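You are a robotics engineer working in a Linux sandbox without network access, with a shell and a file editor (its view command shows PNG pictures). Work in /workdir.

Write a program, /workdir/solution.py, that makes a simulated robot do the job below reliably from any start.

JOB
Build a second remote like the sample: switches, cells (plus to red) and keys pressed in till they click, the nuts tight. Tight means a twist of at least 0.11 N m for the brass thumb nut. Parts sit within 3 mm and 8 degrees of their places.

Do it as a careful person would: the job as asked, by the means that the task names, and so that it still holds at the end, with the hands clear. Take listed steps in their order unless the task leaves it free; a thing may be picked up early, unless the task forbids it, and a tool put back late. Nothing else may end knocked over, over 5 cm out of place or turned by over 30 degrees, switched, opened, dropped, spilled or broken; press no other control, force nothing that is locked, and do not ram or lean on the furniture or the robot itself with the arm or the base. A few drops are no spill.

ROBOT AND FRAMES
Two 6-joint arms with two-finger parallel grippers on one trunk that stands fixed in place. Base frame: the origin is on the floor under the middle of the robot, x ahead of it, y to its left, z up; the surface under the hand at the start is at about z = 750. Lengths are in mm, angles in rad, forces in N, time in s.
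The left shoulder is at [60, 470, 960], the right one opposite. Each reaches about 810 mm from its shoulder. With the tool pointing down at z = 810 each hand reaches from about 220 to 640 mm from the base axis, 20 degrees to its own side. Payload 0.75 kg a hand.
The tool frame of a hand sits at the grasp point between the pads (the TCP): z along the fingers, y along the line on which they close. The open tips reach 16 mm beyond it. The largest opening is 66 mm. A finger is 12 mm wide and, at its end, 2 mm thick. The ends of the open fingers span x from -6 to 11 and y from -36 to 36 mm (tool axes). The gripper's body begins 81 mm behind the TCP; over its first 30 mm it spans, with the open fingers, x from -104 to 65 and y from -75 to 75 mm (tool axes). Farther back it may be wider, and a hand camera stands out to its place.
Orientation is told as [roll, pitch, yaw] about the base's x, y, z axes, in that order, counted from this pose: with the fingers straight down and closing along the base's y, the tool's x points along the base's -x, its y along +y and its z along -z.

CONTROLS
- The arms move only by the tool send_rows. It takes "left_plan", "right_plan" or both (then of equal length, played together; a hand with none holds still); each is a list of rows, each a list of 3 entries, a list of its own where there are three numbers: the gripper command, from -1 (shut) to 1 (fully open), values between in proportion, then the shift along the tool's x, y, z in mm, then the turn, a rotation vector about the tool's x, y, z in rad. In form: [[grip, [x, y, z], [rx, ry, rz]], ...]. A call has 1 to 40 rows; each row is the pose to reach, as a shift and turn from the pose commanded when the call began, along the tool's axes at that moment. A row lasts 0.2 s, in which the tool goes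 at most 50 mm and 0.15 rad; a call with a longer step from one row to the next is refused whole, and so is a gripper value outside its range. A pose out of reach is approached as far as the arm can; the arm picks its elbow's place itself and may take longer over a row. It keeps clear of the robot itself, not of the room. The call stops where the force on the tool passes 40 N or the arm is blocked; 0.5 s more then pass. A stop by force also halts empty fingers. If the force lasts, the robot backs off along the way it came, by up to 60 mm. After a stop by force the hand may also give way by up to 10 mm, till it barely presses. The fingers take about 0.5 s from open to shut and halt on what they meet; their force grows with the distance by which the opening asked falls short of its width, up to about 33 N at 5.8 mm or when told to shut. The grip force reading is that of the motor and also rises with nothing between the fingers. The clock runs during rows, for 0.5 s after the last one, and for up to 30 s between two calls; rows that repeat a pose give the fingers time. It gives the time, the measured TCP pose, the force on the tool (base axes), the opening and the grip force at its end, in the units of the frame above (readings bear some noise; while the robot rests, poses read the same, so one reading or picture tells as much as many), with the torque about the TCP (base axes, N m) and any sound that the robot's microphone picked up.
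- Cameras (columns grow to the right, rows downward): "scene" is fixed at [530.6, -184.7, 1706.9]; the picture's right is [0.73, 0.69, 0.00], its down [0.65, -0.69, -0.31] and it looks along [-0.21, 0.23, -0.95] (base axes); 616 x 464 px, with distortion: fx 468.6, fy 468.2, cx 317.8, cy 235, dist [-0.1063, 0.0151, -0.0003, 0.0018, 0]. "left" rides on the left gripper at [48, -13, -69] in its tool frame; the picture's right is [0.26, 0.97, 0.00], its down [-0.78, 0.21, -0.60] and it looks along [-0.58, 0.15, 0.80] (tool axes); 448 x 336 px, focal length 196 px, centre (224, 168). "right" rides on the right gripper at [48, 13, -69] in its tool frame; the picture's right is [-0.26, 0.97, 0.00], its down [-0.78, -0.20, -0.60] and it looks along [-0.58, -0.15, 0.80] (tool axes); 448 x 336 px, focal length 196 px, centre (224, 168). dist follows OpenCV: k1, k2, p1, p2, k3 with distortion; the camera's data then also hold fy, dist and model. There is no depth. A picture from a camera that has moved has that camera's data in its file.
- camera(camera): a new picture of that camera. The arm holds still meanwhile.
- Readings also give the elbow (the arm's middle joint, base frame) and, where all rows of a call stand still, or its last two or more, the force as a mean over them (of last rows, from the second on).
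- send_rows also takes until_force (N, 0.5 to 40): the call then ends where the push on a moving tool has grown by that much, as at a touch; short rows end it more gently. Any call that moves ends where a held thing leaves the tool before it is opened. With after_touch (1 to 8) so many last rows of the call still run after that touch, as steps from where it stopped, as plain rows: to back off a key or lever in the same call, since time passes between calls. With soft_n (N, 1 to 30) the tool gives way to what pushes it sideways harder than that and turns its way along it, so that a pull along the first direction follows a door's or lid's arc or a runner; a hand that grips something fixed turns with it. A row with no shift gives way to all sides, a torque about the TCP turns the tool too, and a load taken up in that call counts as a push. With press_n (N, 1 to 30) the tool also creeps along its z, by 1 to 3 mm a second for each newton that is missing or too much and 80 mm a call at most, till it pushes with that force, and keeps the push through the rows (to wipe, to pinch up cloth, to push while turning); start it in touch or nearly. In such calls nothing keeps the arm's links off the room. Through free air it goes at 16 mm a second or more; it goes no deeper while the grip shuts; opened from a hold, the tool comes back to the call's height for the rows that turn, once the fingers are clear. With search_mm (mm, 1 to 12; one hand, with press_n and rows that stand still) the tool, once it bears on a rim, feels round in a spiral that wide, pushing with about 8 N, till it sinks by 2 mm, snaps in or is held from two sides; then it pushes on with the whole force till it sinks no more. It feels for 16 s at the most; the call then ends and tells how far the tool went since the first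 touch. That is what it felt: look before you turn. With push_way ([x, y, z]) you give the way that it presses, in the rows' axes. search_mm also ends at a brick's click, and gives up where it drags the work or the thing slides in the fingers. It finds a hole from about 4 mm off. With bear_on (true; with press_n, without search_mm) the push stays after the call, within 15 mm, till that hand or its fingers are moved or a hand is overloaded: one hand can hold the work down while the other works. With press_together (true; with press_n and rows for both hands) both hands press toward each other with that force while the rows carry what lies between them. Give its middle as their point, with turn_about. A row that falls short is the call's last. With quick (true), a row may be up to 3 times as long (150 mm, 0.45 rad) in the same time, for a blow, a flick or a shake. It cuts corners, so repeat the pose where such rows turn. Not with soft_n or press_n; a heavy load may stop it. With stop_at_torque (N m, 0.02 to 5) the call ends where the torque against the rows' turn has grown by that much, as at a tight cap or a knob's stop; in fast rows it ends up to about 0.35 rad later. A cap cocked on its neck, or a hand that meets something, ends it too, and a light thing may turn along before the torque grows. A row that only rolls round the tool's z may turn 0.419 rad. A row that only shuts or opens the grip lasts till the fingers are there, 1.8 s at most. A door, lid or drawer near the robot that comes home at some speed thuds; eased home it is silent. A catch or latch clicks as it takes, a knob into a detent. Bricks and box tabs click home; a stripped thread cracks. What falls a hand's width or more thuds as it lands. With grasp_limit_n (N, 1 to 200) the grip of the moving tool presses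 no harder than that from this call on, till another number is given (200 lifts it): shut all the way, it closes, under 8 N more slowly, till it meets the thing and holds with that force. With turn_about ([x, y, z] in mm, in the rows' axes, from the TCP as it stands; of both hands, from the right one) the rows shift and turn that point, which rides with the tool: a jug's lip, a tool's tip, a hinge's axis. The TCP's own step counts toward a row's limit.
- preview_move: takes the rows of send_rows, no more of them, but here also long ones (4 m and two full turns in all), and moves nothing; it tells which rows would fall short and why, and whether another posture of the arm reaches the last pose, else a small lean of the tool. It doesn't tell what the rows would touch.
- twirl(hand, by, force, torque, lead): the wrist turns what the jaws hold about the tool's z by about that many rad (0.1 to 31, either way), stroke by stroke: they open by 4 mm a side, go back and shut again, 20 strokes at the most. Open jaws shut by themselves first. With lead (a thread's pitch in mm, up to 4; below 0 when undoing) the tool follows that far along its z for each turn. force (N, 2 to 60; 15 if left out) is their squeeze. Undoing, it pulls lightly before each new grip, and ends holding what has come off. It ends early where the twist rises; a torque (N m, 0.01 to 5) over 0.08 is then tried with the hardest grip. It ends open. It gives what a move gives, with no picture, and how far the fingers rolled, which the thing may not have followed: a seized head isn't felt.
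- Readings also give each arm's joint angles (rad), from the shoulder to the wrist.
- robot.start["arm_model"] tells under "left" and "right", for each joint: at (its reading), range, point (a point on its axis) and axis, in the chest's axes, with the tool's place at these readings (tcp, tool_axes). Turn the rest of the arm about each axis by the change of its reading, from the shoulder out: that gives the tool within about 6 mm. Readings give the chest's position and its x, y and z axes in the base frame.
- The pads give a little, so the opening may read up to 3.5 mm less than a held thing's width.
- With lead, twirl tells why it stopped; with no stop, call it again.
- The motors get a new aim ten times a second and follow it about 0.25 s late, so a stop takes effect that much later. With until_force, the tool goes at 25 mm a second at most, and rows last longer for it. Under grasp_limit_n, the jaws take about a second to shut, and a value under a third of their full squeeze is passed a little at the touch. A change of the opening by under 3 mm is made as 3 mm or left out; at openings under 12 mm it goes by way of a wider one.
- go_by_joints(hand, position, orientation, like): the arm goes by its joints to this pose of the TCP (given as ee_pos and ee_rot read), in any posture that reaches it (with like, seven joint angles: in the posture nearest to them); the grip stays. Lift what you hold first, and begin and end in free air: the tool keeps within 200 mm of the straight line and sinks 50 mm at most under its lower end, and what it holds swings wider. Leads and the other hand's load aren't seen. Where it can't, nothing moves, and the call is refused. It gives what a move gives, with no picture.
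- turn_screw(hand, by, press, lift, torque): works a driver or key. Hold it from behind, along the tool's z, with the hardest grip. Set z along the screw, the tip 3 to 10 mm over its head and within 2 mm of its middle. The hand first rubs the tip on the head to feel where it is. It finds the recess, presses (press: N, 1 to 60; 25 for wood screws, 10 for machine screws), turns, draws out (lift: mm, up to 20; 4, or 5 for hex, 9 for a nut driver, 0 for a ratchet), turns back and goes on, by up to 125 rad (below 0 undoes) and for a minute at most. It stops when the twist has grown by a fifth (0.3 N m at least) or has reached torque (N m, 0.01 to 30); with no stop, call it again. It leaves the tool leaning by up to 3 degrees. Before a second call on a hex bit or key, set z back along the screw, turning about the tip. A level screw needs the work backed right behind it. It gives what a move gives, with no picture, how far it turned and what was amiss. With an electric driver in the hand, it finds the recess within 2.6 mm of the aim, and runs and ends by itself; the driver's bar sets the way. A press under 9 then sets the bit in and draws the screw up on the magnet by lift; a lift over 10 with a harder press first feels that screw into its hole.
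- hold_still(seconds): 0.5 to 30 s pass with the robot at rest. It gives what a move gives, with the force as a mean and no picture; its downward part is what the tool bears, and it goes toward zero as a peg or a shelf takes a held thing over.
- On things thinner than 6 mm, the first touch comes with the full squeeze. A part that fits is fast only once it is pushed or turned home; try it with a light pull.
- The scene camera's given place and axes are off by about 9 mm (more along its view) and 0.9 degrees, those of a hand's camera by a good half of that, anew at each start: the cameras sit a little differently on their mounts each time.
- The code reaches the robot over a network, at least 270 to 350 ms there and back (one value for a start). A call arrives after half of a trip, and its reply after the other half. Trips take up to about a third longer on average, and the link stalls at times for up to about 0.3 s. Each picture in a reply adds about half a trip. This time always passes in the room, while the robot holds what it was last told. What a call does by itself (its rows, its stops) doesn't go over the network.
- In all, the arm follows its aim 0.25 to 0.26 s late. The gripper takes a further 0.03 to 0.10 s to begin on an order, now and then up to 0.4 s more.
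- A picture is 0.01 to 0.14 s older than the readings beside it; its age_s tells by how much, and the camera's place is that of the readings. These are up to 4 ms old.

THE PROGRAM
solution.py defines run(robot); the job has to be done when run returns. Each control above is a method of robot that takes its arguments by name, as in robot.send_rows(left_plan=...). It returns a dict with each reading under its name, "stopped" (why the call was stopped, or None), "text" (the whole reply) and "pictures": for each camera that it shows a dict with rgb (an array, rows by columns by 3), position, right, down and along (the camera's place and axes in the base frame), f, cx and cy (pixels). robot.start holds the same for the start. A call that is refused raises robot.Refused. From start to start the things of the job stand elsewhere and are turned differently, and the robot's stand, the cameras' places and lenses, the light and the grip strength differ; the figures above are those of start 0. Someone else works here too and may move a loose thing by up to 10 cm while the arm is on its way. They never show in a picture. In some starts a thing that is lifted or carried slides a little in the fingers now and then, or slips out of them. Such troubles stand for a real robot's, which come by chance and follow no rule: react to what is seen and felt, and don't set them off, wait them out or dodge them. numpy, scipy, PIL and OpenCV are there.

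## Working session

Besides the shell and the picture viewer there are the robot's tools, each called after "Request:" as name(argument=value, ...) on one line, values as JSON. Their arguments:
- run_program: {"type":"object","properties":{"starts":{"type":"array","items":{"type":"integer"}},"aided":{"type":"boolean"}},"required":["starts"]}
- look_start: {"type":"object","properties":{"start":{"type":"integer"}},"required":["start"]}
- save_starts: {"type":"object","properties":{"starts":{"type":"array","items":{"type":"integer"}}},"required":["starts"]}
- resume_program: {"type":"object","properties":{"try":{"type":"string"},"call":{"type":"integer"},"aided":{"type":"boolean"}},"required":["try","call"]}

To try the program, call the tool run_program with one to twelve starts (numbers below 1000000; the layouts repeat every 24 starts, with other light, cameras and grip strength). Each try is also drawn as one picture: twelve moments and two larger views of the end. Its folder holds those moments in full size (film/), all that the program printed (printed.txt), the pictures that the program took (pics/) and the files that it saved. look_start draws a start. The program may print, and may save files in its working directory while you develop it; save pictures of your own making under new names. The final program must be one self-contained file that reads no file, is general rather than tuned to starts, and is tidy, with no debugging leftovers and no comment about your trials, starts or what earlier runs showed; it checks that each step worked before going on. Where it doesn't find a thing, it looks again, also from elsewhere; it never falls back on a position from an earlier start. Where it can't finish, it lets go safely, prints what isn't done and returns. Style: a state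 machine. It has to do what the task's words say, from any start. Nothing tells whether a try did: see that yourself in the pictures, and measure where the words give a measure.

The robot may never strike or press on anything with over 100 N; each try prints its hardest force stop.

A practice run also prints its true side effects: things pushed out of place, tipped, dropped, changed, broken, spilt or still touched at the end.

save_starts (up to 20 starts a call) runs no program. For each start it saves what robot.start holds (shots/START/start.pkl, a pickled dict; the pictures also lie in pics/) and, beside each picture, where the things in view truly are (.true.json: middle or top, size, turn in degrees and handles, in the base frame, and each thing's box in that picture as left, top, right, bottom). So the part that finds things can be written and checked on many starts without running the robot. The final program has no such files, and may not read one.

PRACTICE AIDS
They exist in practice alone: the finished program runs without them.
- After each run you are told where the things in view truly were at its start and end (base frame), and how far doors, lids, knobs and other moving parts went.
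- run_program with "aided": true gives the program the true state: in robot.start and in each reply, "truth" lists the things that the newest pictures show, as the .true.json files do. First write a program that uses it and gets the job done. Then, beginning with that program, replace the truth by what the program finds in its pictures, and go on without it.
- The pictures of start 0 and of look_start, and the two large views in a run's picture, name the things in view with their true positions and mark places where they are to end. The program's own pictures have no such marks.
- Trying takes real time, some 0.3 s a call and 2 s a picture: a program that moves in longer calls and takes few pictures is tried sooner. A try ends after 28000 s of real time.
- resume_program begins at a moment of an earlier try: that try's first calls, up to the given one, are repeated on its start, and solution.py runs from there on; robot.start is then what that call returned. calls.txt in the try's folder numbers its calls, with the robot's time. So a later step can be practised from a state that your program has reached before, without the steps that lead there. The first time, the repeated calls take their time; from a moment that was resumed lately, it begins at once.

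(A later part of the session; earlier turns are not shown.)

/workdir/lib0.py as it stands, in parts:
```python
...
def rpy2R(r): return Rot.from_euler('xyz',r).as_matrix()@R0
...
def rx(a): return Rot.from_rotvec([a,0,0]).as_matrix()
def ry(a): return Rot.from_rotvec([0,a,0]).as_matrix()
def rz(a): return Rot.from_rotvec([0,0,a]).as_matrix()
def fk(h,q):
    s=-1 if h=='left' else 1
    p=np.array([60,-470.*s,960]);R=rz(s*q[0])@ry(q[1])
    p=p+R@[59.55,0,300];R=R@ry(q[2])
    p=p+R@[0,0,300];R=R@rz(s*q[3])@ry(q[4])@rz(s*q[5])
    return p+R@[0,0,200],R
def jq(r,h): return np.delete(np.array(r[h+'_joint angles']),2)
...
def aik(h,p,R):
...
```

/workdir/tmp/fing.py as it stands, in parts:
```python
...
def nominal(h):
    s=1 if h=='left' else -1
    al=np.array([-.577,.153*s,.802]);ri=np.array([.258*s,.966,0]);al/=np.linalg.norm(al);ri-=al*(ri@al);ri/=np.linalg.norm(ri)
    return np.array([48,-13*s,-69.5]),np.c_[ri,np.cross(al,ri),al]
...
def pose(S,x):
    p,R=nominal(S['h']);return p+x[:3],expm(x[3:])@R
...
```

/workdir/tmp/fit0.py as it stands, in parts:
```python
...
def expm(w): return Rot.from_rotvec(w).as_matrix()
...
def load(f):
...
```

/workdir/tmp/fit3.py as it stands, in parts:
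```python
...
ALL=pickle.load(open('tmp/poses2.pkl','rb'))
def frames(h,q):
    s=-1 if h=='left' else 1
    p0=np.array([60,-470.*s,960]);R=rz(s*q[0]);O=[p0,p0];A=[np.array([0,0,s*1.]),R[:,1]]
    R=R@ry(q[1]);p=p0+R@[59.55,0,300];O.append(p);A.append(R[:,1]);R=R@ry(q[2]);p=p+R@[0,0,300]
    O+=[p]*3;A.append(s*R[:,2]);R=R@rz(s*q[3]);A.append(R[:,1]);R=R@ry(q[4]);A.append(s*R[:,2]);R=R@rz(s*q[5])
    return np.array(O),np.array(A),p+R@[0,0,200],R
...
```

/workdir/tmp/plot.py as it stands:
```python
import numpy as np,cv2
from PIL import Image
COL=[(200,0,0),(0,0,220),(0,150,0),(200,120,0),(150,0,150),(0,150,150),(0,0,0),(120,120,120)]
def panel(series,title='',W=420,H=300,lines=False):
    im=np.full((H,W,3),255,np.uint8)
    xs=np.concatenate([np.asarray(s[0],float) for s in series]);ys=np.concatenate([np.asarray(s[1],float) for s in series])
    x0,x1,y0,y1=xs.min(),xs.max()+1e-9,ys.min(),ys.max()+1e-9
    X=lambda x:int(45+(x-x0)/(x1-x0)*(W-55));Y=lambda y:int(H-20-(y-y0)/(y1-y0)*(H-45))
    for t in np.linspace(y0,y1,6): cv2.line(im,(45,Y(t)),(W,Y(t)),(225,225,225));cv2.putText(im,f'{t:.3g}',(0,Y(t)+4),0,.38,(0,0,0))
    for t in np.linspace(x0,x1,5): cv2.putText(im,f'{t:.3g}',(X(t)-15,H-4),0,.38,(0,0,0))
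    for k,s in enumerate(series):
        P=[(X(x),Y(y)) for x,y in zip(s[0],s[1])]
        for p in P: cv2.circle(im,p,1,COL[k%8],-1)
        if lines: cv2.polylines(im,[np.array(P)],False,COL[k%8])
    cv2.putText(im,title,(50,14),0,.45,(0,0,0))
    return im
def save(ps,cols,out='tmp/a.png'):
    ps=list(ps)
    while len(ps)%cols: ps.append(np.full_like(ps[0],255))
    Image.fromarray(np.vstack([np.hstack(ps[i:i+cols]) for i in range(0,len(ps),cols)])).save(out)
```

```bash
cd /workdir
cat > tmp/k3.py <<'E'
from fit3 import *
np.set_printoptions(precision=3)
for fs in (sorted(glob.glob('runs/006_*/log.pkl')),):
  for h in('left','right'):
    E=[];T=[];Q=[];LV=[];S=[]
    for k,f in enumerate(fs):
        for t,r in pickle.load(open(f,'rb')):
            if t=='move' and r['hand']==h and 'qs' in r:
                q=jq(r,h);O,A,p,R=frames(h,q);J=np.vstack([np.cross(A,p-O).T/1000,A.T])
                F=np.r_[r.get(h+'_mean force',r[h+'_ft_force']),r[h+'_ft_torque']]
                E.append(q-r['qs'][-1]);T.append(J.T@F);Q.append(q);LV.append(np.r_[-np.cross(A,p-O)[:,2]/500,-np.cross(A,O[3]-O)[:,2]/500,-np.cross(A,O[2]-O)[:,2]/500,np.cross(A,R[:,0])[:,2]]);S.append(k)
    E,T,Q,LV,S=map(np.array,(E,T,Q,LV,S))
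    print(h,len(E))
    for j in range(6):
        X=np.c_[E[:,j],np.ones(len(E)),LV[:,j],LV[:,6+j]*(j<3),LV[:,12+j]*(j<2),LV[:,18+j]]
        c=np.linalg.lstsq(X,T[:,j],rcond=None)[0];r=T[:,j]-X@c
        print(j,c,'res',r.std().round(3),'of',T[:,j].std().round(3),'E sd',E[:,j].std().round(4),[np.polyfit(E[S==k,j],(T[:,j]-X[:,1:]@c[1:])[S==k],1)[0].round(0) for k in range(8)])
print(r if 0 else '')
L=pickle.load(open(fs[0],'rb'));print([r for t,r in L if t=='move'][5]['text'])
E
OMP_NUM_THREADS=1 python3 tmp/k3.py | sed 's/np.float64//g'
```

```text
left 702
0 [18.789 -0.001  0.     0.     0.     0.   ] res 0.277 of 0.284 E sd 0.0034 [(-6.0), (23.0), (26.0), (22.0), (17.0), (17.0), (32.0), (23.0)]
1 [ 5.33  -3.069  0.488  5.974 -7.425  0.025] res 0.547 of 0.575 E sd 0.0188 [(8.0), (7.0), (2.0), (7.0), (8.0), (1.0), (2.0), (9.0)]
2 [119.656  -1.755   0.769   1.176   0.      0.082] res 0.891 of 1.37 E sd 0.0086 [(110.0), (117.0), (125.0), (136.0), (106.0), (126.0), (158.0), (106.0)]
3 [ 6.333  0.002  0.077  0.     0.    -0.021] res 0.119 of 0.122 E sd 0.0038 [(10.0), (12.0), (3.0), (7.0), (6.0), (2.0), (3.0), (8.0)]
4 [-14.274  -0.064  -0.031   0.      0.      0.06 ] res 0.926 of 0.93 E sd 0.0056 [(25.0), (11.0), (-9.0), (-64.0), (-20.0), (-24.0), (-41.0), (1.0)]
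5 [ 1.388  0.002 -0.     0.     0.    -0.012] res 0.024 of 0.025 E sd 0.0046 [(1.0), (1.0), (2.0), (2.0), (1.0), (1.0), (1.0), (1.0)]
right 360
0 [15.498 -0.007  0.     0.     0.     0.   ] res 0.298 of 0.301 E sd 0.0032 [(0.0), (21.0), (22.0), (28.0), (13.0), (28.0), (14.0), (4.0)]
1 [ 4.255 -3.727  0.278  7.78  -9.574  0.038] res 0.619 of 0.644 E sd 0.0192 [(12.0), (16.0), (11.0), (-5.0), (-3.0), (0.0), (6.0), (-2.0)]
2 [112.902  -2.8     0.326   3.654   0.     -0.059] res 0.982 of 1.456 E sd 0.0092 [(97.0), (76.0), (126.0), (158.0), (118.0), (134.0), (134.0), (118.0)]
3 [ 8.91  -0.005  0.104  0.     0.    -0.003] res 0.124 of 0.13 E sd 0.0039 [(5.0), (6.0), (9.0), (13.0), (1.0), (17.0), (10.0), (9.0)]
4 [-32.027  -0.039  -0.076   0.      0.      0.055] res 0.962 of 0.98 E sd 0.0058 [(-14.0), (-14.0), (-32.0), (-3.0), (-66.0), (-83.0), (10.0), (-47.0)]
5 [ 1.29   0.001 -0.     0.     0.    -0.006] res 0.025 of 0.026 E sd 0.0048 [(1.0), (1.0), (1.0), (2.0), (1.0), (1.0), (2.0), (1.0)]

t: 18.2
left_ee_pos: [356.7, 214.0, 899.7]
left_ee_rot: [0.042, -0.166, -1.192]
left_ft_force: [0.8, -0.7, 1.3]
left_ft_torque: [-0.09, -0.01, 0.01]
left_grip_width: 65.9
left_grasp_force: 0.0
left_joint angles: [0.691, 0.138, 0.0, 1.965, 0.056, 0.874, -0.531]
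left_elbow: [136.9, 406.0, 1249.1]
right_ee_pos: [327.9, -400.0, 943.0]
right_ee_rot: [-0.009, 0.024, 0.0]
right_ft_force: [2.0, 0.2, -0.3]
right_ft_torque: [-0.01, 0.03, -0.02]
right_grip_width: 65.9
right_grasp_force: 0.1
right_joint angles: [0.257, -0.168, 0.0, 2.162, -0.002, 1.175, 0.257]
right_elbow: [68.2, -468.0, 1266.1]
left joints allow a turn about the tool's z of: [2.443, -3.491]
chest position: [0.0, 0.1, 960.1]
chest axes: [[1.0, 0.0, 0.0], [0.0, 1.0, 0.0], [0.0, 0.0, 1.0]]
```

```bash
cd /workdir && cat > tmp/fit4.py <<'E'
from fit3 import *
from scipy.optimize import least_squares
G,sets=pickle.load(open('tmp/fing2.pkl','rb'))
from fing import nominal
def run(mode):
  res=[];par=[]
  for S in sets:
    if '006' not in S['f'] or S['h']!='left' or '25' in S['f'] or '28' in S['f']: continue
    h=S['h'];D=[a for a in ALL if a['f']==S['f'] and a['h']==h and a['sc']>150]
    p0,R0_=nominal(h);mp=p0+S['x'][:3]+[4.8,0,0];mR=expm(S['x'][3:])@R0_
    F=[]
    for a in D:
        O,A,p,R=frames(h,a['q']);q=a['q']
        lev=-np.cross(A,p-R@[0,0,110]-O)[:,2]/300
        f=[np.ones(6),lev]
        if 'side' in mode: f.append(np.cross(A,R[:,0])[:,2])
        if 'gain' in mode: f.append(q-[0.7,0,1.7,0,1.2,0])
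        if 'sin' in mode: f+=[np.sin(q),np.cos(q)]
        if 'sin2' in mode: f+=[np.sin(2*q),np.cos(2*q)]
        F.append(np.array(f))
    n=len(F[0]);pr=np.r_[[.03]*6,[.02]*6,[.01]*(6*n-12),[1]*3,[.3]*3,[.002]*3]
    if 'link' in mode: pr=np.r_[pr,[.005]*4]
    def Fn(z):
        c=z[:6*n].reshape(n,6);o=[];e=z[6*n:]
        for a,f in zip(D,F):
            q=a['q']+(c*f).sum(0)
            if 'link' in mode:
                p=np.array([60,470.,960]);R=expm([e[9],e[10],0])@rz(-q[0])@ry(q[1]);p=p+R@[59.55,0,300];R=R@ry(q[2])@rx(e[11]);p=p+R@[0,0,300];R=R@rz(-q[3])@ry(q[4])@rx(e[12])@rz(-q[5]);p=p+R@[0,0,200]
            else: p,R=fk(h,q)
            Rc=R@expm(e[6:9])@mR;pc=p+R@(mp+e[3:6])+e[:3]
            pm=(a['p']-a['m'])*.996+a['m']
            Rt=a['R']@mR.T
            o.append(np.r_[(pm-Rt@mp)-(pc-Rc@mR.T@mp),Rot.from_matrix(a['R']@Rc.T).as_rotvec()*300]/.5)
        return np.r_[np.ravel(o),z/pr]
    r=least_squares(Fn,np.zeros(len(pr)),loss='soft_l1',x_scale=pr,max_nfev=8)
    res.append(r.fun[:6*len(D)].reshape(-1,6)*.5*[1,1,1,3.33,3.33,3.33]);par.append(r.x)
  print(mode,1.48*np.median(abs(np.vstack(res)),0),'\n rms par',np.round(np.sqrt(np.mean(np.square(par),0))*1e3)[:6*n].reshape(n,6).tolist(),'\n mean',np.round(np.mean(par,0)*1e3).tolist())
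for m in([],['side'],['gain'],['sin'],['link'],['side','gain','sin','sin2','link']): run(m)
E
time OMP_NUM_THREADS=1 python3 tmp/fit4.py
```

```text
[] [0.74 0.67 0.63 2.34 3.35 1.68] 
 rms par [[16.0, 15.0, 14.0, 53.0, 21.0, 32.0], [0.0, 2.0, 11.0, 6.0, 7.0, 0.0]] 
 mean [0.0, -3.0, 5.0, 6.0, -1.0, -12.0, -0.0, 1.0, -6.0, -3.0, -4.0, 0.0, 675.0, 844.0, -153.0, -170.0, -48.0, -178.0, -0.0, 0.0, 0.0]
['side'] [0.81 0.58 0.57 2.17 3.1  1.82] 
 rms par [[16.0, 14.0, 12.0, 53.0, 22.0, 31.0], [0.0, 2.0, 9.0, 5.0, 11.0, 0.0], [0.0, 1.0, 2.0, 1.0, 2.0, 1.0]] 
 mean [-0.0, -2.0, 4.0, 6.0, -1.0, -12.0, -0.0, 1.0, -4.0, -2.0, -6.0, 0.0, 0.0, -0.0, 0.0, -0.0, -1.0, -1.0, 819.0, 628.0, -48.0, -148.0, -56.0, -171.0, -0.0, 0.0, 0.0]
['gain'] [0.68 0.5  0.65 2.41 3.05 1.87] 
 rms par [[17.0, 12.0, 13.0, 54.0, 22.0, 31.0], [0.0, 6.0, 5.0, 3.0, 3.0, 0.0], [3.0, 7.0, 4.0, 1.0, 4.0, 1.0]] 
 mean [-1.0, 1.0, 1.0, 6.0, -1.0, -13.0, 0.0, -3.0, -0.0, -1.0, 1.0, -0.0, 1.0, 5.0, 1.0, 0.0, 2.0, 0.0, 625.0, 463.0, -74.0, -144.0, -27.0, -60.0, -0.0, 0.0, 0.0]
['sin'] [0.74 0.56 0.58 2.49 3.11 1.7 ] 
 rms par [[15.0, 11.0, 12.0, 48.0, 21.0, 30.0], [0.0, 5.0, 5.0, 3.0, 3.0, 0.0], [1.0, 5.0, 1.0, 1.0, 2.0, 1.0], [3.0, 3.0, 4.0, 5.0, 4.0, 2.0]] 
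 mean [-1.0, 2.0, 1.0, 5.0, 0.0, -13.0, 0.0, -2.0, -1.0, -1.0, 1.0, 0.0, 1.0, 3.0, -0.0, 1.0, -0.0, 0.0, 0.0, -2.0, -1.0, 1.0, -2.0, -0.0, 580.0, 302.0, -66.0, -134.0, -25.0, -50.0, -0.0, 0.0, 0.0]
['link'] [0.84 0.62 0.55 2.21 2.79 1.75] 
 rms par [[16.0, 15.0, 11.0, 51.0, 22.0, 30.0], [0.0, 3.0, 5.0, 3.0, 4.0, 0.0]] 
 mean [-1.0, -5.0, 1.0, 4.0, -1.0, -11.0, 0.0, 2.0, -0.0, -1.0, -2.0, -0.0, 696.0, 198.0, -24.0, -124.0, -48.0, -66.0, -0.0, 0.0, 0.0, -1.0, 2.0, 0.0, 0.0]
['side', 'gain', 'sin', 'sin2', 'link'] [0.67 0.55 0.48 3.21 3.37 1.58] 
 rms par [[14.0, 7.0, 12.0, 41.0, 18.0, 28.0], [0.0, 6.0, 6.0, 1.0, 3.0, 0.0], [0.0, 1.0, 2.0, 1.0, 2.0, 0.0], [1.0, 3.0, 2.0, 0.0, 1.0, 1.0], [1.0, 2.0, 1.0, 0.0, 2.0, 1.0], [2.0, 1.0, 1.0, 4.0, 1.0, 2.0], [1.0, 1.0, 1.0, 1.0, 2.0, 1.0], [2.0, 2.0, 1.0, 4.0, 1.0, 1.0]] 
 mean [-1.0, 1.0, -3.0, 2.0, 3.0, -11.0, -0.0, -2.0, 2.0, -0.0, 1.0, 0.0, 0.0, -0.0, 0.0, -0.0, -1.0, 0.0, -0.0, 1.0, 1.0, -0.0, 1.0, -0.0, -0.0, 1.0, -0.0, -0.0, 0.0, 0.0, -0.0, -0.0, -1.0, 0.0, -1.0, -1.0, 0.0, 1.0, -1.0, -0.0, -1.0, -0.0, -1.0, -1.0, -0.0, 0.0, -0.0, 0.0, 454.0, -177.0, -29.0, -124.0, -29.0, -28.0, -0.0, 0.0, 0.0, -0.0, 1.0, 0.0, 1.0]
real	0m34.345s
user	0m33.936s
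sys	0m0.332s
```

```bash
cd /workdir && cat > tmp/fit5.py <<'E'
from fit3 import *
from fing import nominal
out=[];out2=[]
for a,b in zip(ALL[:-1],ALL[1:]):
    if a['f']==b['f'] and a['h']==b['h'] and np.allclose(a['qc'],b['qc']) and min(a['sc'],b['sc'])>200:
        mp,mR=nominal(a['h'])
        def res(a):
            p,R=fk(a['h'],a['q']);Rt=a['R']@mR.T
            return np.r_[a['p']-Rt@mp-p,Rot.from_matrix(Rt@R.T).as_rotvec()*1e3]
        def res2(a):
            Rt=a['R']@mR.T;R=a['R0']@mR.T
            return np.r_[a['p']-Rt@mp-(a['p0']-R@mp),Rot.from_matrix(Rt@R.T).as_rotvec()*1e3]
        out.append(res(b)-res(a));out2.append(res2(b)-res2(a))
        if len(out)<25: print(res(b)-res(a),res2(b)-res2(a),np.round((b['q']-a['q'])*1e3))
print(len(out),1.48*np.median(np.abs(out),0),1.48*np.median(np.abs(out2),0))
E
OMP_NUM_THREADS=1 python3 tmp/fit5.py
```

```text
[ 0.62  0.13  0.16 -0.73  1.87  2.57] [0.3  0.23 0.26 0.38 1.21 0.41] [ 7. -2.  0.  1.  2.  5.]
[-0.08 -0.31  0.31 -0.96 -0.07  1.89] [ 0.4   0.04  0.11 -0.54  0.33  0.87] [  0. -31.  -7.   0.  -3.   0.]
[-0.18  0.27 -0.1   0.98  0.25 -1.25] [-0.13  0.18  0.08  0.23 -0.25  0.04] [-2.  5. -9. -2. 10.  4.]
[-0.4   0.15 -0.08 -0.63 -2.14 -4.38] [-0.12  0.06 -0.02  0.28 -0.13 -0.41] [-5.  3.  0.  6.  3.  7.]
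[ 0.26 -0.01 -0.04  1.31  0.38 -1.06] [ 0.28 -0.01 -0.12  0.77  1.48 -1.54] [ 2. 30.  7.  2.  0.  0.]
[-0.16 -0.3   0.49  0.29 -1.25 -1.31] [-0.11  0.01 -0.14  0.42 -0.48  1.33] [ -2. -33.  -4.   2.  -2.  -2.]
[-0.09 -0.06 -0.27  1.29 -0.34 -0.36] [-0.23 -0.09  0.01  0.18  0.12  1.13] [ -9.  -2. -12.   6.   1.  -9.]
[0.14 0.3  0.08 0.03 1.04 0.44] [ 0.12 -0.07 -0.13 -0.03  0.62  0.11] [ 7. -9. -2.  1.  3.  7.]
[-0.54 -0.96 -0.66 -0.06 -3.95 -0.63] [-0.74 -0.49 -0.59  0.7  -3.96  1.18] [-2.  3. -5. -4.  5. -5.]
[-0.01  0.31 -0.01  1.26  1.32  1.12] [ 0.13 -0.02  0.    0.09  1.03 -1.11] [ 0. 30. -8. -3. -7.  1.]
[-0.04 -0.06  0.24  1.29  1.11 -0.23] [-0.35  0.1  -0.01  1.4  -0.01  0.61] [ 0.  0. -4.  0. -1. -2.]
[ 0.52  0.56  0.61  1.82 -0.97  0.9 ] [ 0.12  0.09 -0.25  0.82  0.54  0.35] [  0. -33.  13.   1.   4.  -3.]
[ 0.67 -0.52  0.5   1.04  1.59 -1.63] [ 0.3  -0.21 -0.16 -0.18  0.88  0.47] [  2.   3. -16.  -7.   7.  -3.]
[ 0.27  0.55 -0.22  1.43  0.56  1.37] [ 0.45  0.02 -0.04  1.78  1.28  0.73] [  2. -37.  18.  -2.  -8.  10.]
[ 0.39 -0.5  -0.2   0.53  1.53 -1.22] [-0.01 -0.19  0.05  1.46  1.46  0.54] [  0.   2. -11.  -4.   1. -13.]
[ 0.88 -0.69  0.68 -2.94 -0.75 -0.32] [ 0.08 -0.02 -0.37 -0.78  1.07 -0.32] [ 4. -2. 16.  0. -5. -4.]
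[ -1.05 -20.58  -0.57   0.66  -2.07   0.86] [ -0.31 -19.65  -0.71   0.63  -2.13  -0.15] [ -7. -25.  17.  -7.  -5.  -5.]
[-0.59  0.04  0.16  2.1  -2.15 -2.52] [-0.24 -0.02 -0.04  1.26 -2.   -0.38] [  3.   0. -16.  -5.  -3.  -3.]
[-0.29  0.15 -0.46  2.19 -0.17  0.34] [ 0.11 -0.32 -0.22  1.15 -0.19  0.79] [  7.   2. -21.   5.  -2.   7.]
[ 0.71  0.54  0.36 -1.6  -2.63  0.94] [ 0.02  0.19 -0.2  -1.53  0.15  0.31] [ 4.  0.  7.  7.  4. -1.]
[-0.2   0.31 -0.39  1.68 -0.84  0.09] [-0.02 -0.04  0.26 -0.11 -0.47  0.38] [ 1.  2. -7.  0. -5. -3.]
[-0.3   0.31 -0.23 -1.03  0.53  1.17] [ 0.04  0.29  0.07 -0.44 -0.69 -0.33] [  5. -16.  11.  -4.  -5.   5.]
[-0.6  -0.36  0.28 -1.89  0.45  0.05] [ 0.01  0.22 -0.07 -0.59 -0.24  0.01] [ -2.   7. -12.  -2.   9.   5.]
[-0.04  0.21 -0.1   0.41 -0.15  0.83] [ 0.03  0.09 -0.01 -0.26 -0.47 -1.17] [  0. -28.  14.   0.  -5.   1.]
102 [0.46 0.53 0.44 1.58 1.62 1.86] [0.2  0.16 0.17 0.7  0.73 0.91]
```

```bash
cd /workdir && cat > tmp/fit6.py <<'E'
from fit3 import *
for f in sorted(glob.glob('runs/006_*/log.pkl'))[:3]:
    S,m,V=load(f)
    for h in('left',):
        a=[];b=[];c=[]
        for v in V:
            if v.h!=h: continue
            p,R=fk(h,v.q);p2,R2=np.array(v.last[h+'_ee_pos']),rpy2R(v.last[h+'_ee_rot'])
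            a.append(np.r_[R.T@(v.p0-p),Rot.from_matrix(R.T@v.R0).as_rotvec()*1e3]);b.append(np.r_[R2.T@(v.p0-p2),Rot.from_matrix(R2.T@v.R0).as_rotvec()*1e3])
            c.append(aik(h,p2,R2)-v.q)
        print(np.mean(a,0),np.std(a,0),'\n',np.mean(b,0),np.std(b,0),np.std(c,0)*1e3,np.mean(c,0)*1e3)
p=[r for t,r in pickle.load(open(f,'rb')) if t=='pic'][0]['pictures']['left'];print({k:v for k,v in p.items() if k!='rgb'});np.set_printoptions(precision=6);print(p['position'],p['right'])
E
OMP_NUM_THREADS=1 python3 tmp/fit6.py
sed -e "s/O,A,p,R=frames(h,a\['q'\]);q=a\['q'\]/a['q']=qcam(a);O,A,p,R=frames(h,a['q']);q=a['q']/" -e "s/^def run(mode):/def qcam(a):\n    R=a['R0']@Rot.from_rotvec(MR).as_matrix().T;return aik(a['h'],a['p0']-R@MP,R)\nS_,m_,V_=load('runs\/006_start24\/log.pkl');V_=[v for v in V_ if v.h=='left'];MP=np.mean([fk('left',v.q)[1].T@(v.p0-fk('left',v.q)[0]) for v in V_],0);MR=np.mean([Rot.from_matrix(fk('left',v.q)[1].T@v.R0).as_rotvec() for v in V_],0)\ndef run(mode):/" -e "s/,\['sin'\],\['link'\]//" tmp/fit4.py > tmp/fit7.py;  OMP_NUM_THREADS=1 python3 tmp/fit7.py
```

```text
[  48.55  -12.38  -70.12 -544.32 -418.38 1261.45] [0.65 0.71 0.4  1.02 1.03 1.43] 
 [  48.58  -12.31  -69.77 -543.87 -417.91 1262.57] [0.65 0.71 0.35 0.85 0.98 1.44] [0.59 0.89 1.03 0.79 1.1  0.96] [ 0.09 -0.57 -0.64 -0.05  0.46  1.08]
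[  46.88  -12.83  -70.29 -545.17 -418.15 1263.13] [0.68 0.86 0.41 1.14 1.35 1.19] 
 [  46.87  -12.84  -70.16 -544.61 -417.78 1264.29] [0.65 0.82 0.35 0.81 0.99 0.98] [0.87 0.78 1.06 1.1  0.96 1.11] [ 0.03 -0.42  0.03 -0.57  0.06  1.29]
[  48.73  -13.3   -70.41 -543.91 -418.78 1263.84] [1.22 0.87 0.49 1.05 1.42 1.1 ] 
 [  48.74  -13.29  -70.28 -543.03 -418.69 1264.45] [1.17 0.86 0.4  0.97 1.22 1.16] [0.81 0.99 1.35 1.02 1.19 0.99] [ 0.18 -0.29 -0.21 -0.62  0.29  1.03]
{'position': array([326.9,  85.4, 966.8]), 'right': array([-0.32,  0.94, -0.1 ]), 'down': array([0.78, 0.32, 0.53]), 'along': array([ 0.53,  0.09, -0.84]), 'f': 195.6, 'cx': 224.0, 'cy': 168.0, 'age_s': 0.063}
[326.9  85.4 966.8] [-0.3206  0.9417 -0.1019]
[] [0.75 0.53 0.5  2.17 3.09 1.19] 
 rms par [[16.0, 16.0, 13.0, 53.0, 22.0, 30.0], [0.0, 3.0, 7.0, 1.0, 6.0, 0.0]] 
 mean [-0.0, -4.0, 4.0, 7.0, -3.0, -11.0, 0.0, 1.0, -3.0, -0.0, -3.0, 0.0, 602.0, 513.0, -146.0, 78.0, 65.0, -160.0, 0.0, 1.0, -0.0]
['side'] [0.81 0.56 0.43 2.59 3.59 1.2 ] 
 rms par [[17.0, 14.0, 11.0, 53.0, 22.0, 31.0], [0.0, 2.0, 6.0, 2.0, 11.0, 0.0], [0.0, 1.0, 2.0, 2.0, 2.0, 1.0]] 
 mean [-0.0, -2.0, 2.0, 7.0, -2.0, -11.0, 0.0, 0.0, -1.0, 1.0, -5.0, -0.0, -0.0, -0.0, 1.0, 1.0, -1.0, -1.0, 688.0, 410.0, -120.0, 27.0, 67.0, -164.0, 0.0, 0.0, -0.0]
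['gain'] [0.64 0.48 0.48 2.6  3.08 1.35] 
 rms par [[16.0, 10.0, 13.0, 53.0, 21.0, 30.0], [0.0, 5.0, 5.0, 2.0, 4.0, 0.0], [2.0, 6.0, 4.0, 1.0, 4.0, 0.0]] 
 mean [0.0, -0.0, 1.0, 6.0, -2.0, -11.0, 0.0, -2.0, 1.0, -1.0, 1.0, -0.0, 0.0, 3.0, 1.0, 0.0, 2.0, 0.0, 697.0, 369.0, -218.0, 77.0, 72.0, -203.0, 0.0, 0.0, -0.0]
['side', 'gain', 'sin', 'sin2', 'link'] [0.54 0.46 0.35 1.73 2.6  1.45] 
 rms par [[15.0, 7.0, 14.0, 42.0, 19.0, 29.0], [0.0, 4.0, 7.0, 1.0, 4.0, 0.0], [0.0, 1.0, 2.0, 3.0, 2.0, 1.0], [1.0, 1.0, 2.0, 0.0, 1.0, 1.0], [0.0, 1.0, 1.0, 0.0, 2.0, 1.0], [2.0, 1.0, 1.0, 4.0, 1.0, 2.0], [1.0, 1.0, 2.0, 1.0, 1.0, 1.0], [2.0, 1.0, 1.0, 4.0, 2.0, 1.0]] 
 mean [-1.0, -2.0, -1.0, 3.0, -2.0, -11.0, 0.0, -1.0, 3.0, -0.0, 2.0, 0.0, -0.0, -1.0, 1.0, 2.0, -1.0, -0.0, 0.0, 1.0, 0.0, 0.0, 0.0, -0.0, 0.0, 1.0, 0.0, 0.0, -0.0, -0.0, -0.0, -0.0, -0.0, 0.0, -0.0, -1.0, 0.0, 1.0, 0.0, -0.0, -1.0, -0.0, -1.0, -1.0, 0.0, 1.0, -0.0, 1.0, 371.0, -196.0, -58.0, 2.0, 19.0, -28.0, -0.0, 0.0, 0.0, -1.0, 2.0, 0.0, 0.0]
```

```bash
cd /workdir && cat > tmp/fit6.py <<'E'
from fit3 import *
for f in sorted(glob.glob('runs/006_*/log.pkl'))[:5]:
    S,m,V=load(f);h='left'
    V=[v for v in V if v.h==h]
    X=[];Y=[];Y2=[];D=[]
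    for v in V:
        p,R=fk(h,v.q);p2,R2=np.array(v.last[h+'_ee_pos']),rpy2R(v.last[h+'_ee_rot'])
        X.append(np.c_[R2,np.eye(3)]);Y.append(v.p0-p2);Y2.append(v.p0-p+(R2-R)@[48,-13,-70]);D.append(p2-p)
    X=np.array(X)
    for Y in (np.array(Y),np.array(Y2)):
        c=np.linalg.lstsq(np.vstack([X.reshape(-1,6),[[0,0,0,0,0,1]]]),np.r_[Y.ravel(),0],rcond=None)[0];r=Y-X@c
        pr=np.array([r[i+1]-r[i] for i in range(len(V)-1) if np.allclose(V[i].qc,V[i+1].qc)])
        print(c,r.std(0),'pairs',pr.std(0))
    D=np.array(D);print('   ee-fk',D.mean(0),D.std(0),np.array([D[i+1]-D[i] for i in range(len(V)-1) if np.allclose(V[i].qc,V[i+1].qc)]).std(0))
E
OMP_NUM_THREADS=1 python3 tmp/fit6.py
```

```text
[ 47.84 -12.75 -69.56  -0.9    0.88   0.38] [0.19 0.21 0.18] pairs [0.31 0.21 0.19]
[ 47.77 -12.78 -69.65  -0.89   0.81   0.65] [0.24 0.2  0.27] pairs [0.27 0.22 0.24]
   ee-fk [ 0.1  -0.09  0.38] [0.24 0.24 0.26] [0.27 0.26 0.32]
[ 47.82 -12.6  -69.58   1.44  -0.32   0.47] [0.19 0.21 0.22] pairs [0.23 0.28 0.33]
[ 47.83 -12.6  -69.84   1.43  -0.31   0.33] [0.34 0.34 0.29] pairs [0.54 0.54 0.54]
   ee-fk [0.04 0.06 0.13] [0.3  0.33 0.3 ] [0.45 0.39 0.45]
[ 47.77 -12.7  -69.76  -1.57  -0.93   0.56] [0.22 0.24 0.25] pairs [0.2  0.18 0.24]
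[ 47.77 -12.68 -70.03  -1.58  -0.95   0.42] [0.31 0.31 0.4 ] pairs [0.36 0.46 0.48]
   ee-fk [0.03 0.01 0.15] [0.33 0.31 0.34] [0.33 0.57 0.43]
[ 47.78 -12.71 -69.75   0.49   1.22   0.23] [0.24 0.18 0.33] pairs [0.39 0.19 0.57]
[ 47.69 -12.64 -69.9    0.34   1.09   0.31] [0.22 0.25 0.44] pairs [0.39 0.34 0.84]
   ee-fk [-0.04 -0.07  0.26] [0.26 0.3  0.32] [0.24 0.28 0.63]
[ 47.8  -12.66 -69.5    1.66   0.5    0.75] [0.24 0.18 0.2 ] pairs [0.38 0.24 0.19]
[ 47.77 -12.73 -69.44   1.7    0.48   0.99] [0.3  0.2  0.36] pairs [0.47 0.33 0.37]
   ee-fk [ 0.1  -0.04  0.22] [0.25 0.27 0.31] [0.41 0.3  0.31]
```

```bash
cd /workdir
cat > tmp/fing3.py <<'E'
from fing import *
G,sets=pickle.load(open('tmp/fing2.pkl','rb'))
S=sets[-1];p,R=pose(S,S['x']);p=p+[4.8,0,0]
def back(u,v,w,outer=False):
    d=R@[(u/2-224)/195.6,(v/2-168)/195.6,1]
    n=np.array([0,1,.1]);c=w/2+1.6
    if outer: n=np.array([0,1,.41]);c=w/2+2.2+.41*16
    t=(c-n@p)/(n@d);return p+t*d-[0,w/2,0]
for name,pts,w in(('g.2',[(1426,264),(1575,385),(1630,388),(1680,400),(1712,440),(1724,490),(1703,555),(1437,322),(1485,640),(1460,655)],40),('g1',[(578+896,274),(772+896,405),(840+896,407),(595+896,337),(668+896,650)],66)):
    for u,v in pts: print(name,back(u-896,v,w))
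for u,v in[(481,920),(575,1037),(625,1036),(670,1070),(685,1130),(665,1207),(730,1340)]: print('g-.6',back(u,v-672,13))
# outer rim of the bulge at w=0 and 13: intersect rays with x-z circle
for u,v,w in[(820,1085,13),(870,1130,13),(885,1200,13),(1620-896,1050,0),(1680-896,1090,0),(1702-896,1160,0)]:
    d=R@[(u/2-224)/195.6,((v-672)/2-168)/195.6,1]
    print(w,[np.round(p+t*d-[0,w/2,0]).tolist() for t in (25,30,35,40)])
E
OMP_NUM_THREADS=1 python3 tmp/fing3.py
```

```text
g.2 [ 8.56  0.08 15.18]
g.2 [ 20.18   5.46 -38.61]
g.2 [ 24.99   5.98 -43.82]
g.2 [ 27.69   6.4  -48.02]
g.2 [ 27.13   6.81 -52.1 ]
g.2 [ 24.9    7.14 -55.4 ]
g.2 [ 19.76   7.42 -58.22]
g.2 [ 3.18  1.81 -2.14]
g.2 [-16.27   7.02 -54.25]
g.2 [-24.46   6.99 -53.94]
g1 [ 8.98  0.04 15.61]
g1 [ 20.49   5.5  -38.96]
g1 [ 25.62   5.99 -43.87]
g1 [ 2.95  1.88 -2.79]
g1 [-16.47   7.04 -54.41]
g-.6 [10.01  0.23 13.71]
g-.6 [ 19.53   5.43 -38.26]
g-.6 [ 25.49   6.06 -44.65]
g-.6 [ 27.29   6.68 -50.83]
g-.6 [ 25.24   7.12 -55.16]
g-.6 [ 19.67   7.43 -58.32]
g-.6 [ 19.32   8.24 -66.38]
13 [[33.0, 11.0, -57.0], [31.0, 16.0, -53.0], [28.0, 22.0, -50.0], [26.0, 27.0, -46.0]]
13 [[32.0, 14.0, -58.0], [29.0, 21.0, -55.0], [26.0, 27.0, -52.0], [24.0, 33.0, -49.0]]
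13 [[28.0, 16.0, -61.0], [25.0, 23.0, -58.0], [22.0, 30.0, -56.0], [18.0, 36.0, -53.0]]
0 [[33.0, 11.0, -55.0], [31.0, 15.0, -52.0], [28.0, 19.0, -48.0], [26.0, 24.0, -44.0]]
0 [[32.0, 15.0, -57.0], [30.0, 20.0, -53.0], [27.0, 25.0, -50.0], [25.0, 30.0, -47.0]]
0 [[29.0, 17.0, -59.0], [26.0, 23.0, -57.0], [23.0, 29.0, -54.0], [20.0, 34.0, -51.0]]
```

```bash
mkdir -p /workdir/src && cd /workdir
python3 - <<'E'
import pickle,numpy as np,json
for s in range(24):
    S=pickle.load(open(f'shots/{s}/start.pkl','rb'))
    T=json.load(open(f'shots/{s}/pics/000_scene.true.json'))['things']
    P=[t for t in T if 'plate' in t['name']][0]['centre']
    o=[]
    for t in T:
        n=t['name'][:3] if 'switch' not in t['name'] else 'S'
        if 'plate' in t['name'] or 'cell' in t['name']: continue
        c=np.array(t['centre'])-P+[60,-220,0];z=t['foot_top_z']
        o.append('%s(%d,%d)%s'%(n,c[0],c[1],'' if (z[0]==759 and t['tilt'] in (0,90) and (t['tilt']==90)==(n=='S')) else '[t%d z%d-%d]'%(t['tilt'],z[0]-759,z[1]-759)))
    print(s,P[:2],np.round(S['chest position']),' '.join(o))
E
python3 -c "
import numpy as np;np.set_printoptions(precision=2,suppress=True,linewidth=200);print(np.load('/workdir/tmp/off.npy'))"
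```

```text
0 [434.0, -70.0] [ -0.  -0. 960.] S(-88,-126) S(-119,-82)[t90 z-9-1] S(98,125) S(-24,170) S(99,10) S(76,193) S(-121,109)[t0 z-9-9] S(33,122) bra(-13,-432)[t90 z-12-13] bra(98,-417) blu(-95,-180) red(-95,-331) gre(-83,-412)
1 [384.0, -120.0] [ -0.  -0. 960.] S(-113,-132)[t89 z-9-12] S(-100,131) S(-100,241) S(-28,-143) S(-42,166) S(77,134) S(-76,-3) S(-79,82) bra(-103,-393) bra(-35,-332) blu(-68,-212) red(-95,-52) gre(115,-385)[t0 z-9-8]
2 [434.0, -170.0] [  0.  -0. 960.] S(131,217)[t90 z-9-1] S(103,115) S(122,-67)[t0 z-9-9] S(-84,58) S(-97,290) S(-87,207) S(42,135) S(-101,129) bra(78,-416) bra(-5,-283) blu(-6,-228) red(112,38)[t21 z-11-24] gre(11,-429)[t20 z-11-22]
3 [534.0, 30.0] [  0.   0. 960.] S(133,-23)[t90 z-9-1] S(-101,-86) S(13,127) S(-100,31) S(-106,214) S(-95,120) S(-44,127) S(-79,259) bra(117,-410)[t0 z-9-5] bra(-93,-326) blu(-75,-178) red(-23,-157) gre(-35,-339)
4 [484.0, -170.0] [ -0.  -0. 960.] S(-68,110) S(121,65)[t90 z-9-1] S(-18,126) S(70,162) S(-77,-153) S(-82,-30) S(-69,229) S(-94,17) bra(-99,-113) bra(-45,-236) blu(-98,-380) red(128,19)[t90 z-9-7] gre(-96,-296)
5 [434.0, -120.0] [ -0.   0. 960.] S(46,188) S(103,95) S(-100,239) S(-106,-37) S(-65,-124) S(-101,128) S(-20,175) S(-90,78) bra(117,-165)[t0 z-9-5] bra(-86,-376) blu(-45,-406) red(-95,-238) gre(-92,-288)
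6 [384.0, -120.0] [ -0.  -0. 960.] S(115,108)[t128 z-10-9] S(128,-33)[t90 z-9-1] S(120,157)[t90 z-9-1] S(-83,-49) S(-81,290) S(119,25)[t90 z-9-1] S(-79,234) S(-86,196) bra(-116,-150)[t90 z-13-14] bra(-40,-160) blu(-52,-197) red(-47,178) gre(130,-163)[t90 z-9-7]
7 [434.0, 30.0] [ -0.   0. 960.] S(104,51) S(99,-84) S(-40,161) S(1,113) S(-100,187) S(-90,-1) S(-92,86) S(-46,-114) bra(-86,-338) bra(21,-434)[t90 z-12-13] blu(-56,-266) red(-103,-105) gre(-49,-404)
8 [484.0, -120.0] [ -0.   0. 960.] S(-81,1) S(41,204) S(-98,64) S(-82,-84) S(-101,222) S(105,121) S(-77,120) S(-72,153) bra(-31,-292) bra(1,-177) blu(-30,-352) red(-80,-159) gre(-93,-278)
9 [384.0, -120.0] [  0.   0. 960.] S(108,109)[t70 z-9-17] S(-83,-60) S(49,-113) S(-96,-7) S(-96,179) S(-95,68) S(43,156) S(100,56) bra(-44,-395) bra(1,-280) blu(118,-73)[t16 z-10-21] red(-79,-164) gre(-82,-288)
10 [534.0, -120.0] [ -0.   0. 960.] S(-104,280) S(18,201) S(103,32) S(-65,100) S(-100,-2) S(-123,248)[t90 z-9-1] S(-104,156) S(-41,161) bra(-98,-347) bra(50,-434)[t0 z-9-5] blu(-54,-411) red(-38,-136) gre(-100,-99)
11 [434.0, -120.0] [ -0.   0. 960.] S(-92,102) S(-93,276) S(-101,173) S(-102,215) S(-86,-43) S(90,46) S(-35,157) S(97,218) bra(-3,-431)[t0 z-9-5] bra(-89,-376) blu(52,-434)[t16 z-10-21] red(-26,-336) gre(-92,-230)
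12 [484.0, -120.0] [  0.  -0. 960.] S(92,-26) S(-105,44) S(30,131) S(-99,207) S(98,75) S(-8,184) S(-99,96) S(99,259) bra(54,-433)[t90 z-13-14] bra(-66,-414) blu(-38,-232) red(-101,-70) gre(-13,-270)
13 [434.0, -70.0] [ -0.   0. 960.] S(109,157)[t102 z-9-17] S(-98,-17) S(54,175) S(-98,238) S(-83,276) S(117,63)[t90 z-9-11] S(-74,181) S(124,-51)[t90 z-9-1] bra(100,-432)[t0 z-9-5] bra(125,-170)[t90 z-12-13] blu(-59,-415) red(125,23)[t90 z-9-7] gre(-38,-280)
14 [434.0, 30.0] [ -0.  -0. 960.] S(108,134)[t72 z-9-18] S(-103,250) S(-114,19)[t52 z-10-10] S(-90,107) S(118,48)[t103 z-10-11] S(-30,142) S(6,208) S(-102,199) bra(70,-433)[t0 z-9-5] bra(-98,-359) blu(-46,-289) red(-81,-132) gre(-36,-376)
15 [434.0, -120.0] [ -0.  -0. 960.] S(-114,35)[t131 z-10-9] S(-95,-85) S(-31,147) S(91,-30) S(3,-177) S(-89,237) S(101,234) S(-88,281) bra(-85,-431)[t0 z-9-5] bra(-84,-336) blu(-79,-228) red(132,79)[t90 z-9-7] gre(-61,-388)
16 [484.0, -20.0] [ -0.  -0. 960.] S(-39,206) S(-98,42) S(100,10) S(-86,216) S(-100,83) S(-77,270) S(88,145) S(83,66) bra(5,-119) bra(-98,-190) blu(-17,-226) red(-43,-161) gre(99,-431)[t0 z-9-8]
17 [434.0, -170.0] [ -0.  -0. 960.] S(109,211)[t98 z-9-16] S(-109,137)[t102 z-9-16] S(121,-47)[t107 z-10-10] S(70,120) S(-97,169) S(-76,252) S(122,249)[t90 z-9-1] S(-13,159) bra(102,-99) bra(-11,-298) blu(-14,-393) red(-96,7) gre(-103,-217)
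18 [484.0, -120.0] [  0.   0. 960.] S(-93,-35) S(120,219)[t180 z-9-9] S(-94,195) S(94,-6) S(23,191) S(-24,124) S(-84,31) S(-104,155) bra(-88,-398) bra(-102,-286) blu(-72,-233) red(113,-71)[t22 z-11-23] gre(-45,-327)
19 [434.0, -170.0] [  0.   0. 960.] S(-86,-111) S(113,227)[t87 z-9-13] S(-80,45) S(76,118) S(-96,141) S(-28,126) S(-87,-43) S(-102,280) bra(-112,-425)[t90 z-13-14] bra(1,-432)[t0 z-9-5] blu(-1,-246) red(-99,-335) gre(-103,-225)
20 [384.0, 30.0] [  0.  -0. 960.] S(125,-87)[t90 z-9-1] S(89,33) S(26,168) S(-111,271)[t86 z-9-14] S(120,-13)[t170 z-11-12] S(118,77)[t105 z-10-11] S(-69,3) S(122,189)[t90 z-9-1] bra(-98,-398) bra(-23,-431)[t90 z-13-14] blu(127,-354)[t90 z-9-7] red(-54,-232) gre(-6,-289)
21 [434.0, -70.0] [  0.  -0. 960.] S(-109,233)[t65 z-9-16] S(-46,134) S(5,167) S(-95,-16) S(59,153) S(39,191) S(90,-99) S(-112,85)[t68 z-9-14] bra(125,-171)[t90 z-9-10] bra(-62,-399) blu(112,-14)[t23 z-11-24] red(-60,-138) gre(-84,-261)
22 [484.0, -170.0] [  0.  -0. 960.] S(-74,95) S(-91,-73) S(-97,50) S(131,156)[t90 z-9-1] S(30,169) S(-93,2) S(-121,200)[t0 z-9-9] S(98,227) bra(102,-439)[t90 z-9-10] bra(59,-432)[t0 z-9-5] blu(-102,-298) red(-52,-330) gre(-33,-265)
23 [484.0, -20.0] [ -0.  -0. 960.] S(118,-11)[t76 z-9-11] S(-86,18) S(-26,163) S(58,195) S(104,103) S(12,131) S(-97,172) S(-83,-60) bra(116,-199)[t0 z-9-5] bra(-66,-431)[t90 z-13-14] blu(-78,-231) red(109,-60)[t25 z-11-27] gre(-78,-290)
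[ 0.89  0.68  0.48  0.28  0.09 -0.11 -0.3  -0.5  -0.7  -0.94  0.5   0.18 -0.21 -0.02 -0.37  0.27  0.22 -0.18  0.12 -0.26 -0.44  0.29  0.    0.15 -0.3  -0.52  0.32  0.1  -0.18 -0.22 -0.42  0.37  0.18
 -0.23 -0.05 -0.33  0.29  0.38  0.05  0.07 -0.3  -0.5   0.5   0.2   0.03 -0.2  -0.44  0.63  0.37 -0.14 -0.2  -0.45 -0.35  0.27  0.57]
```

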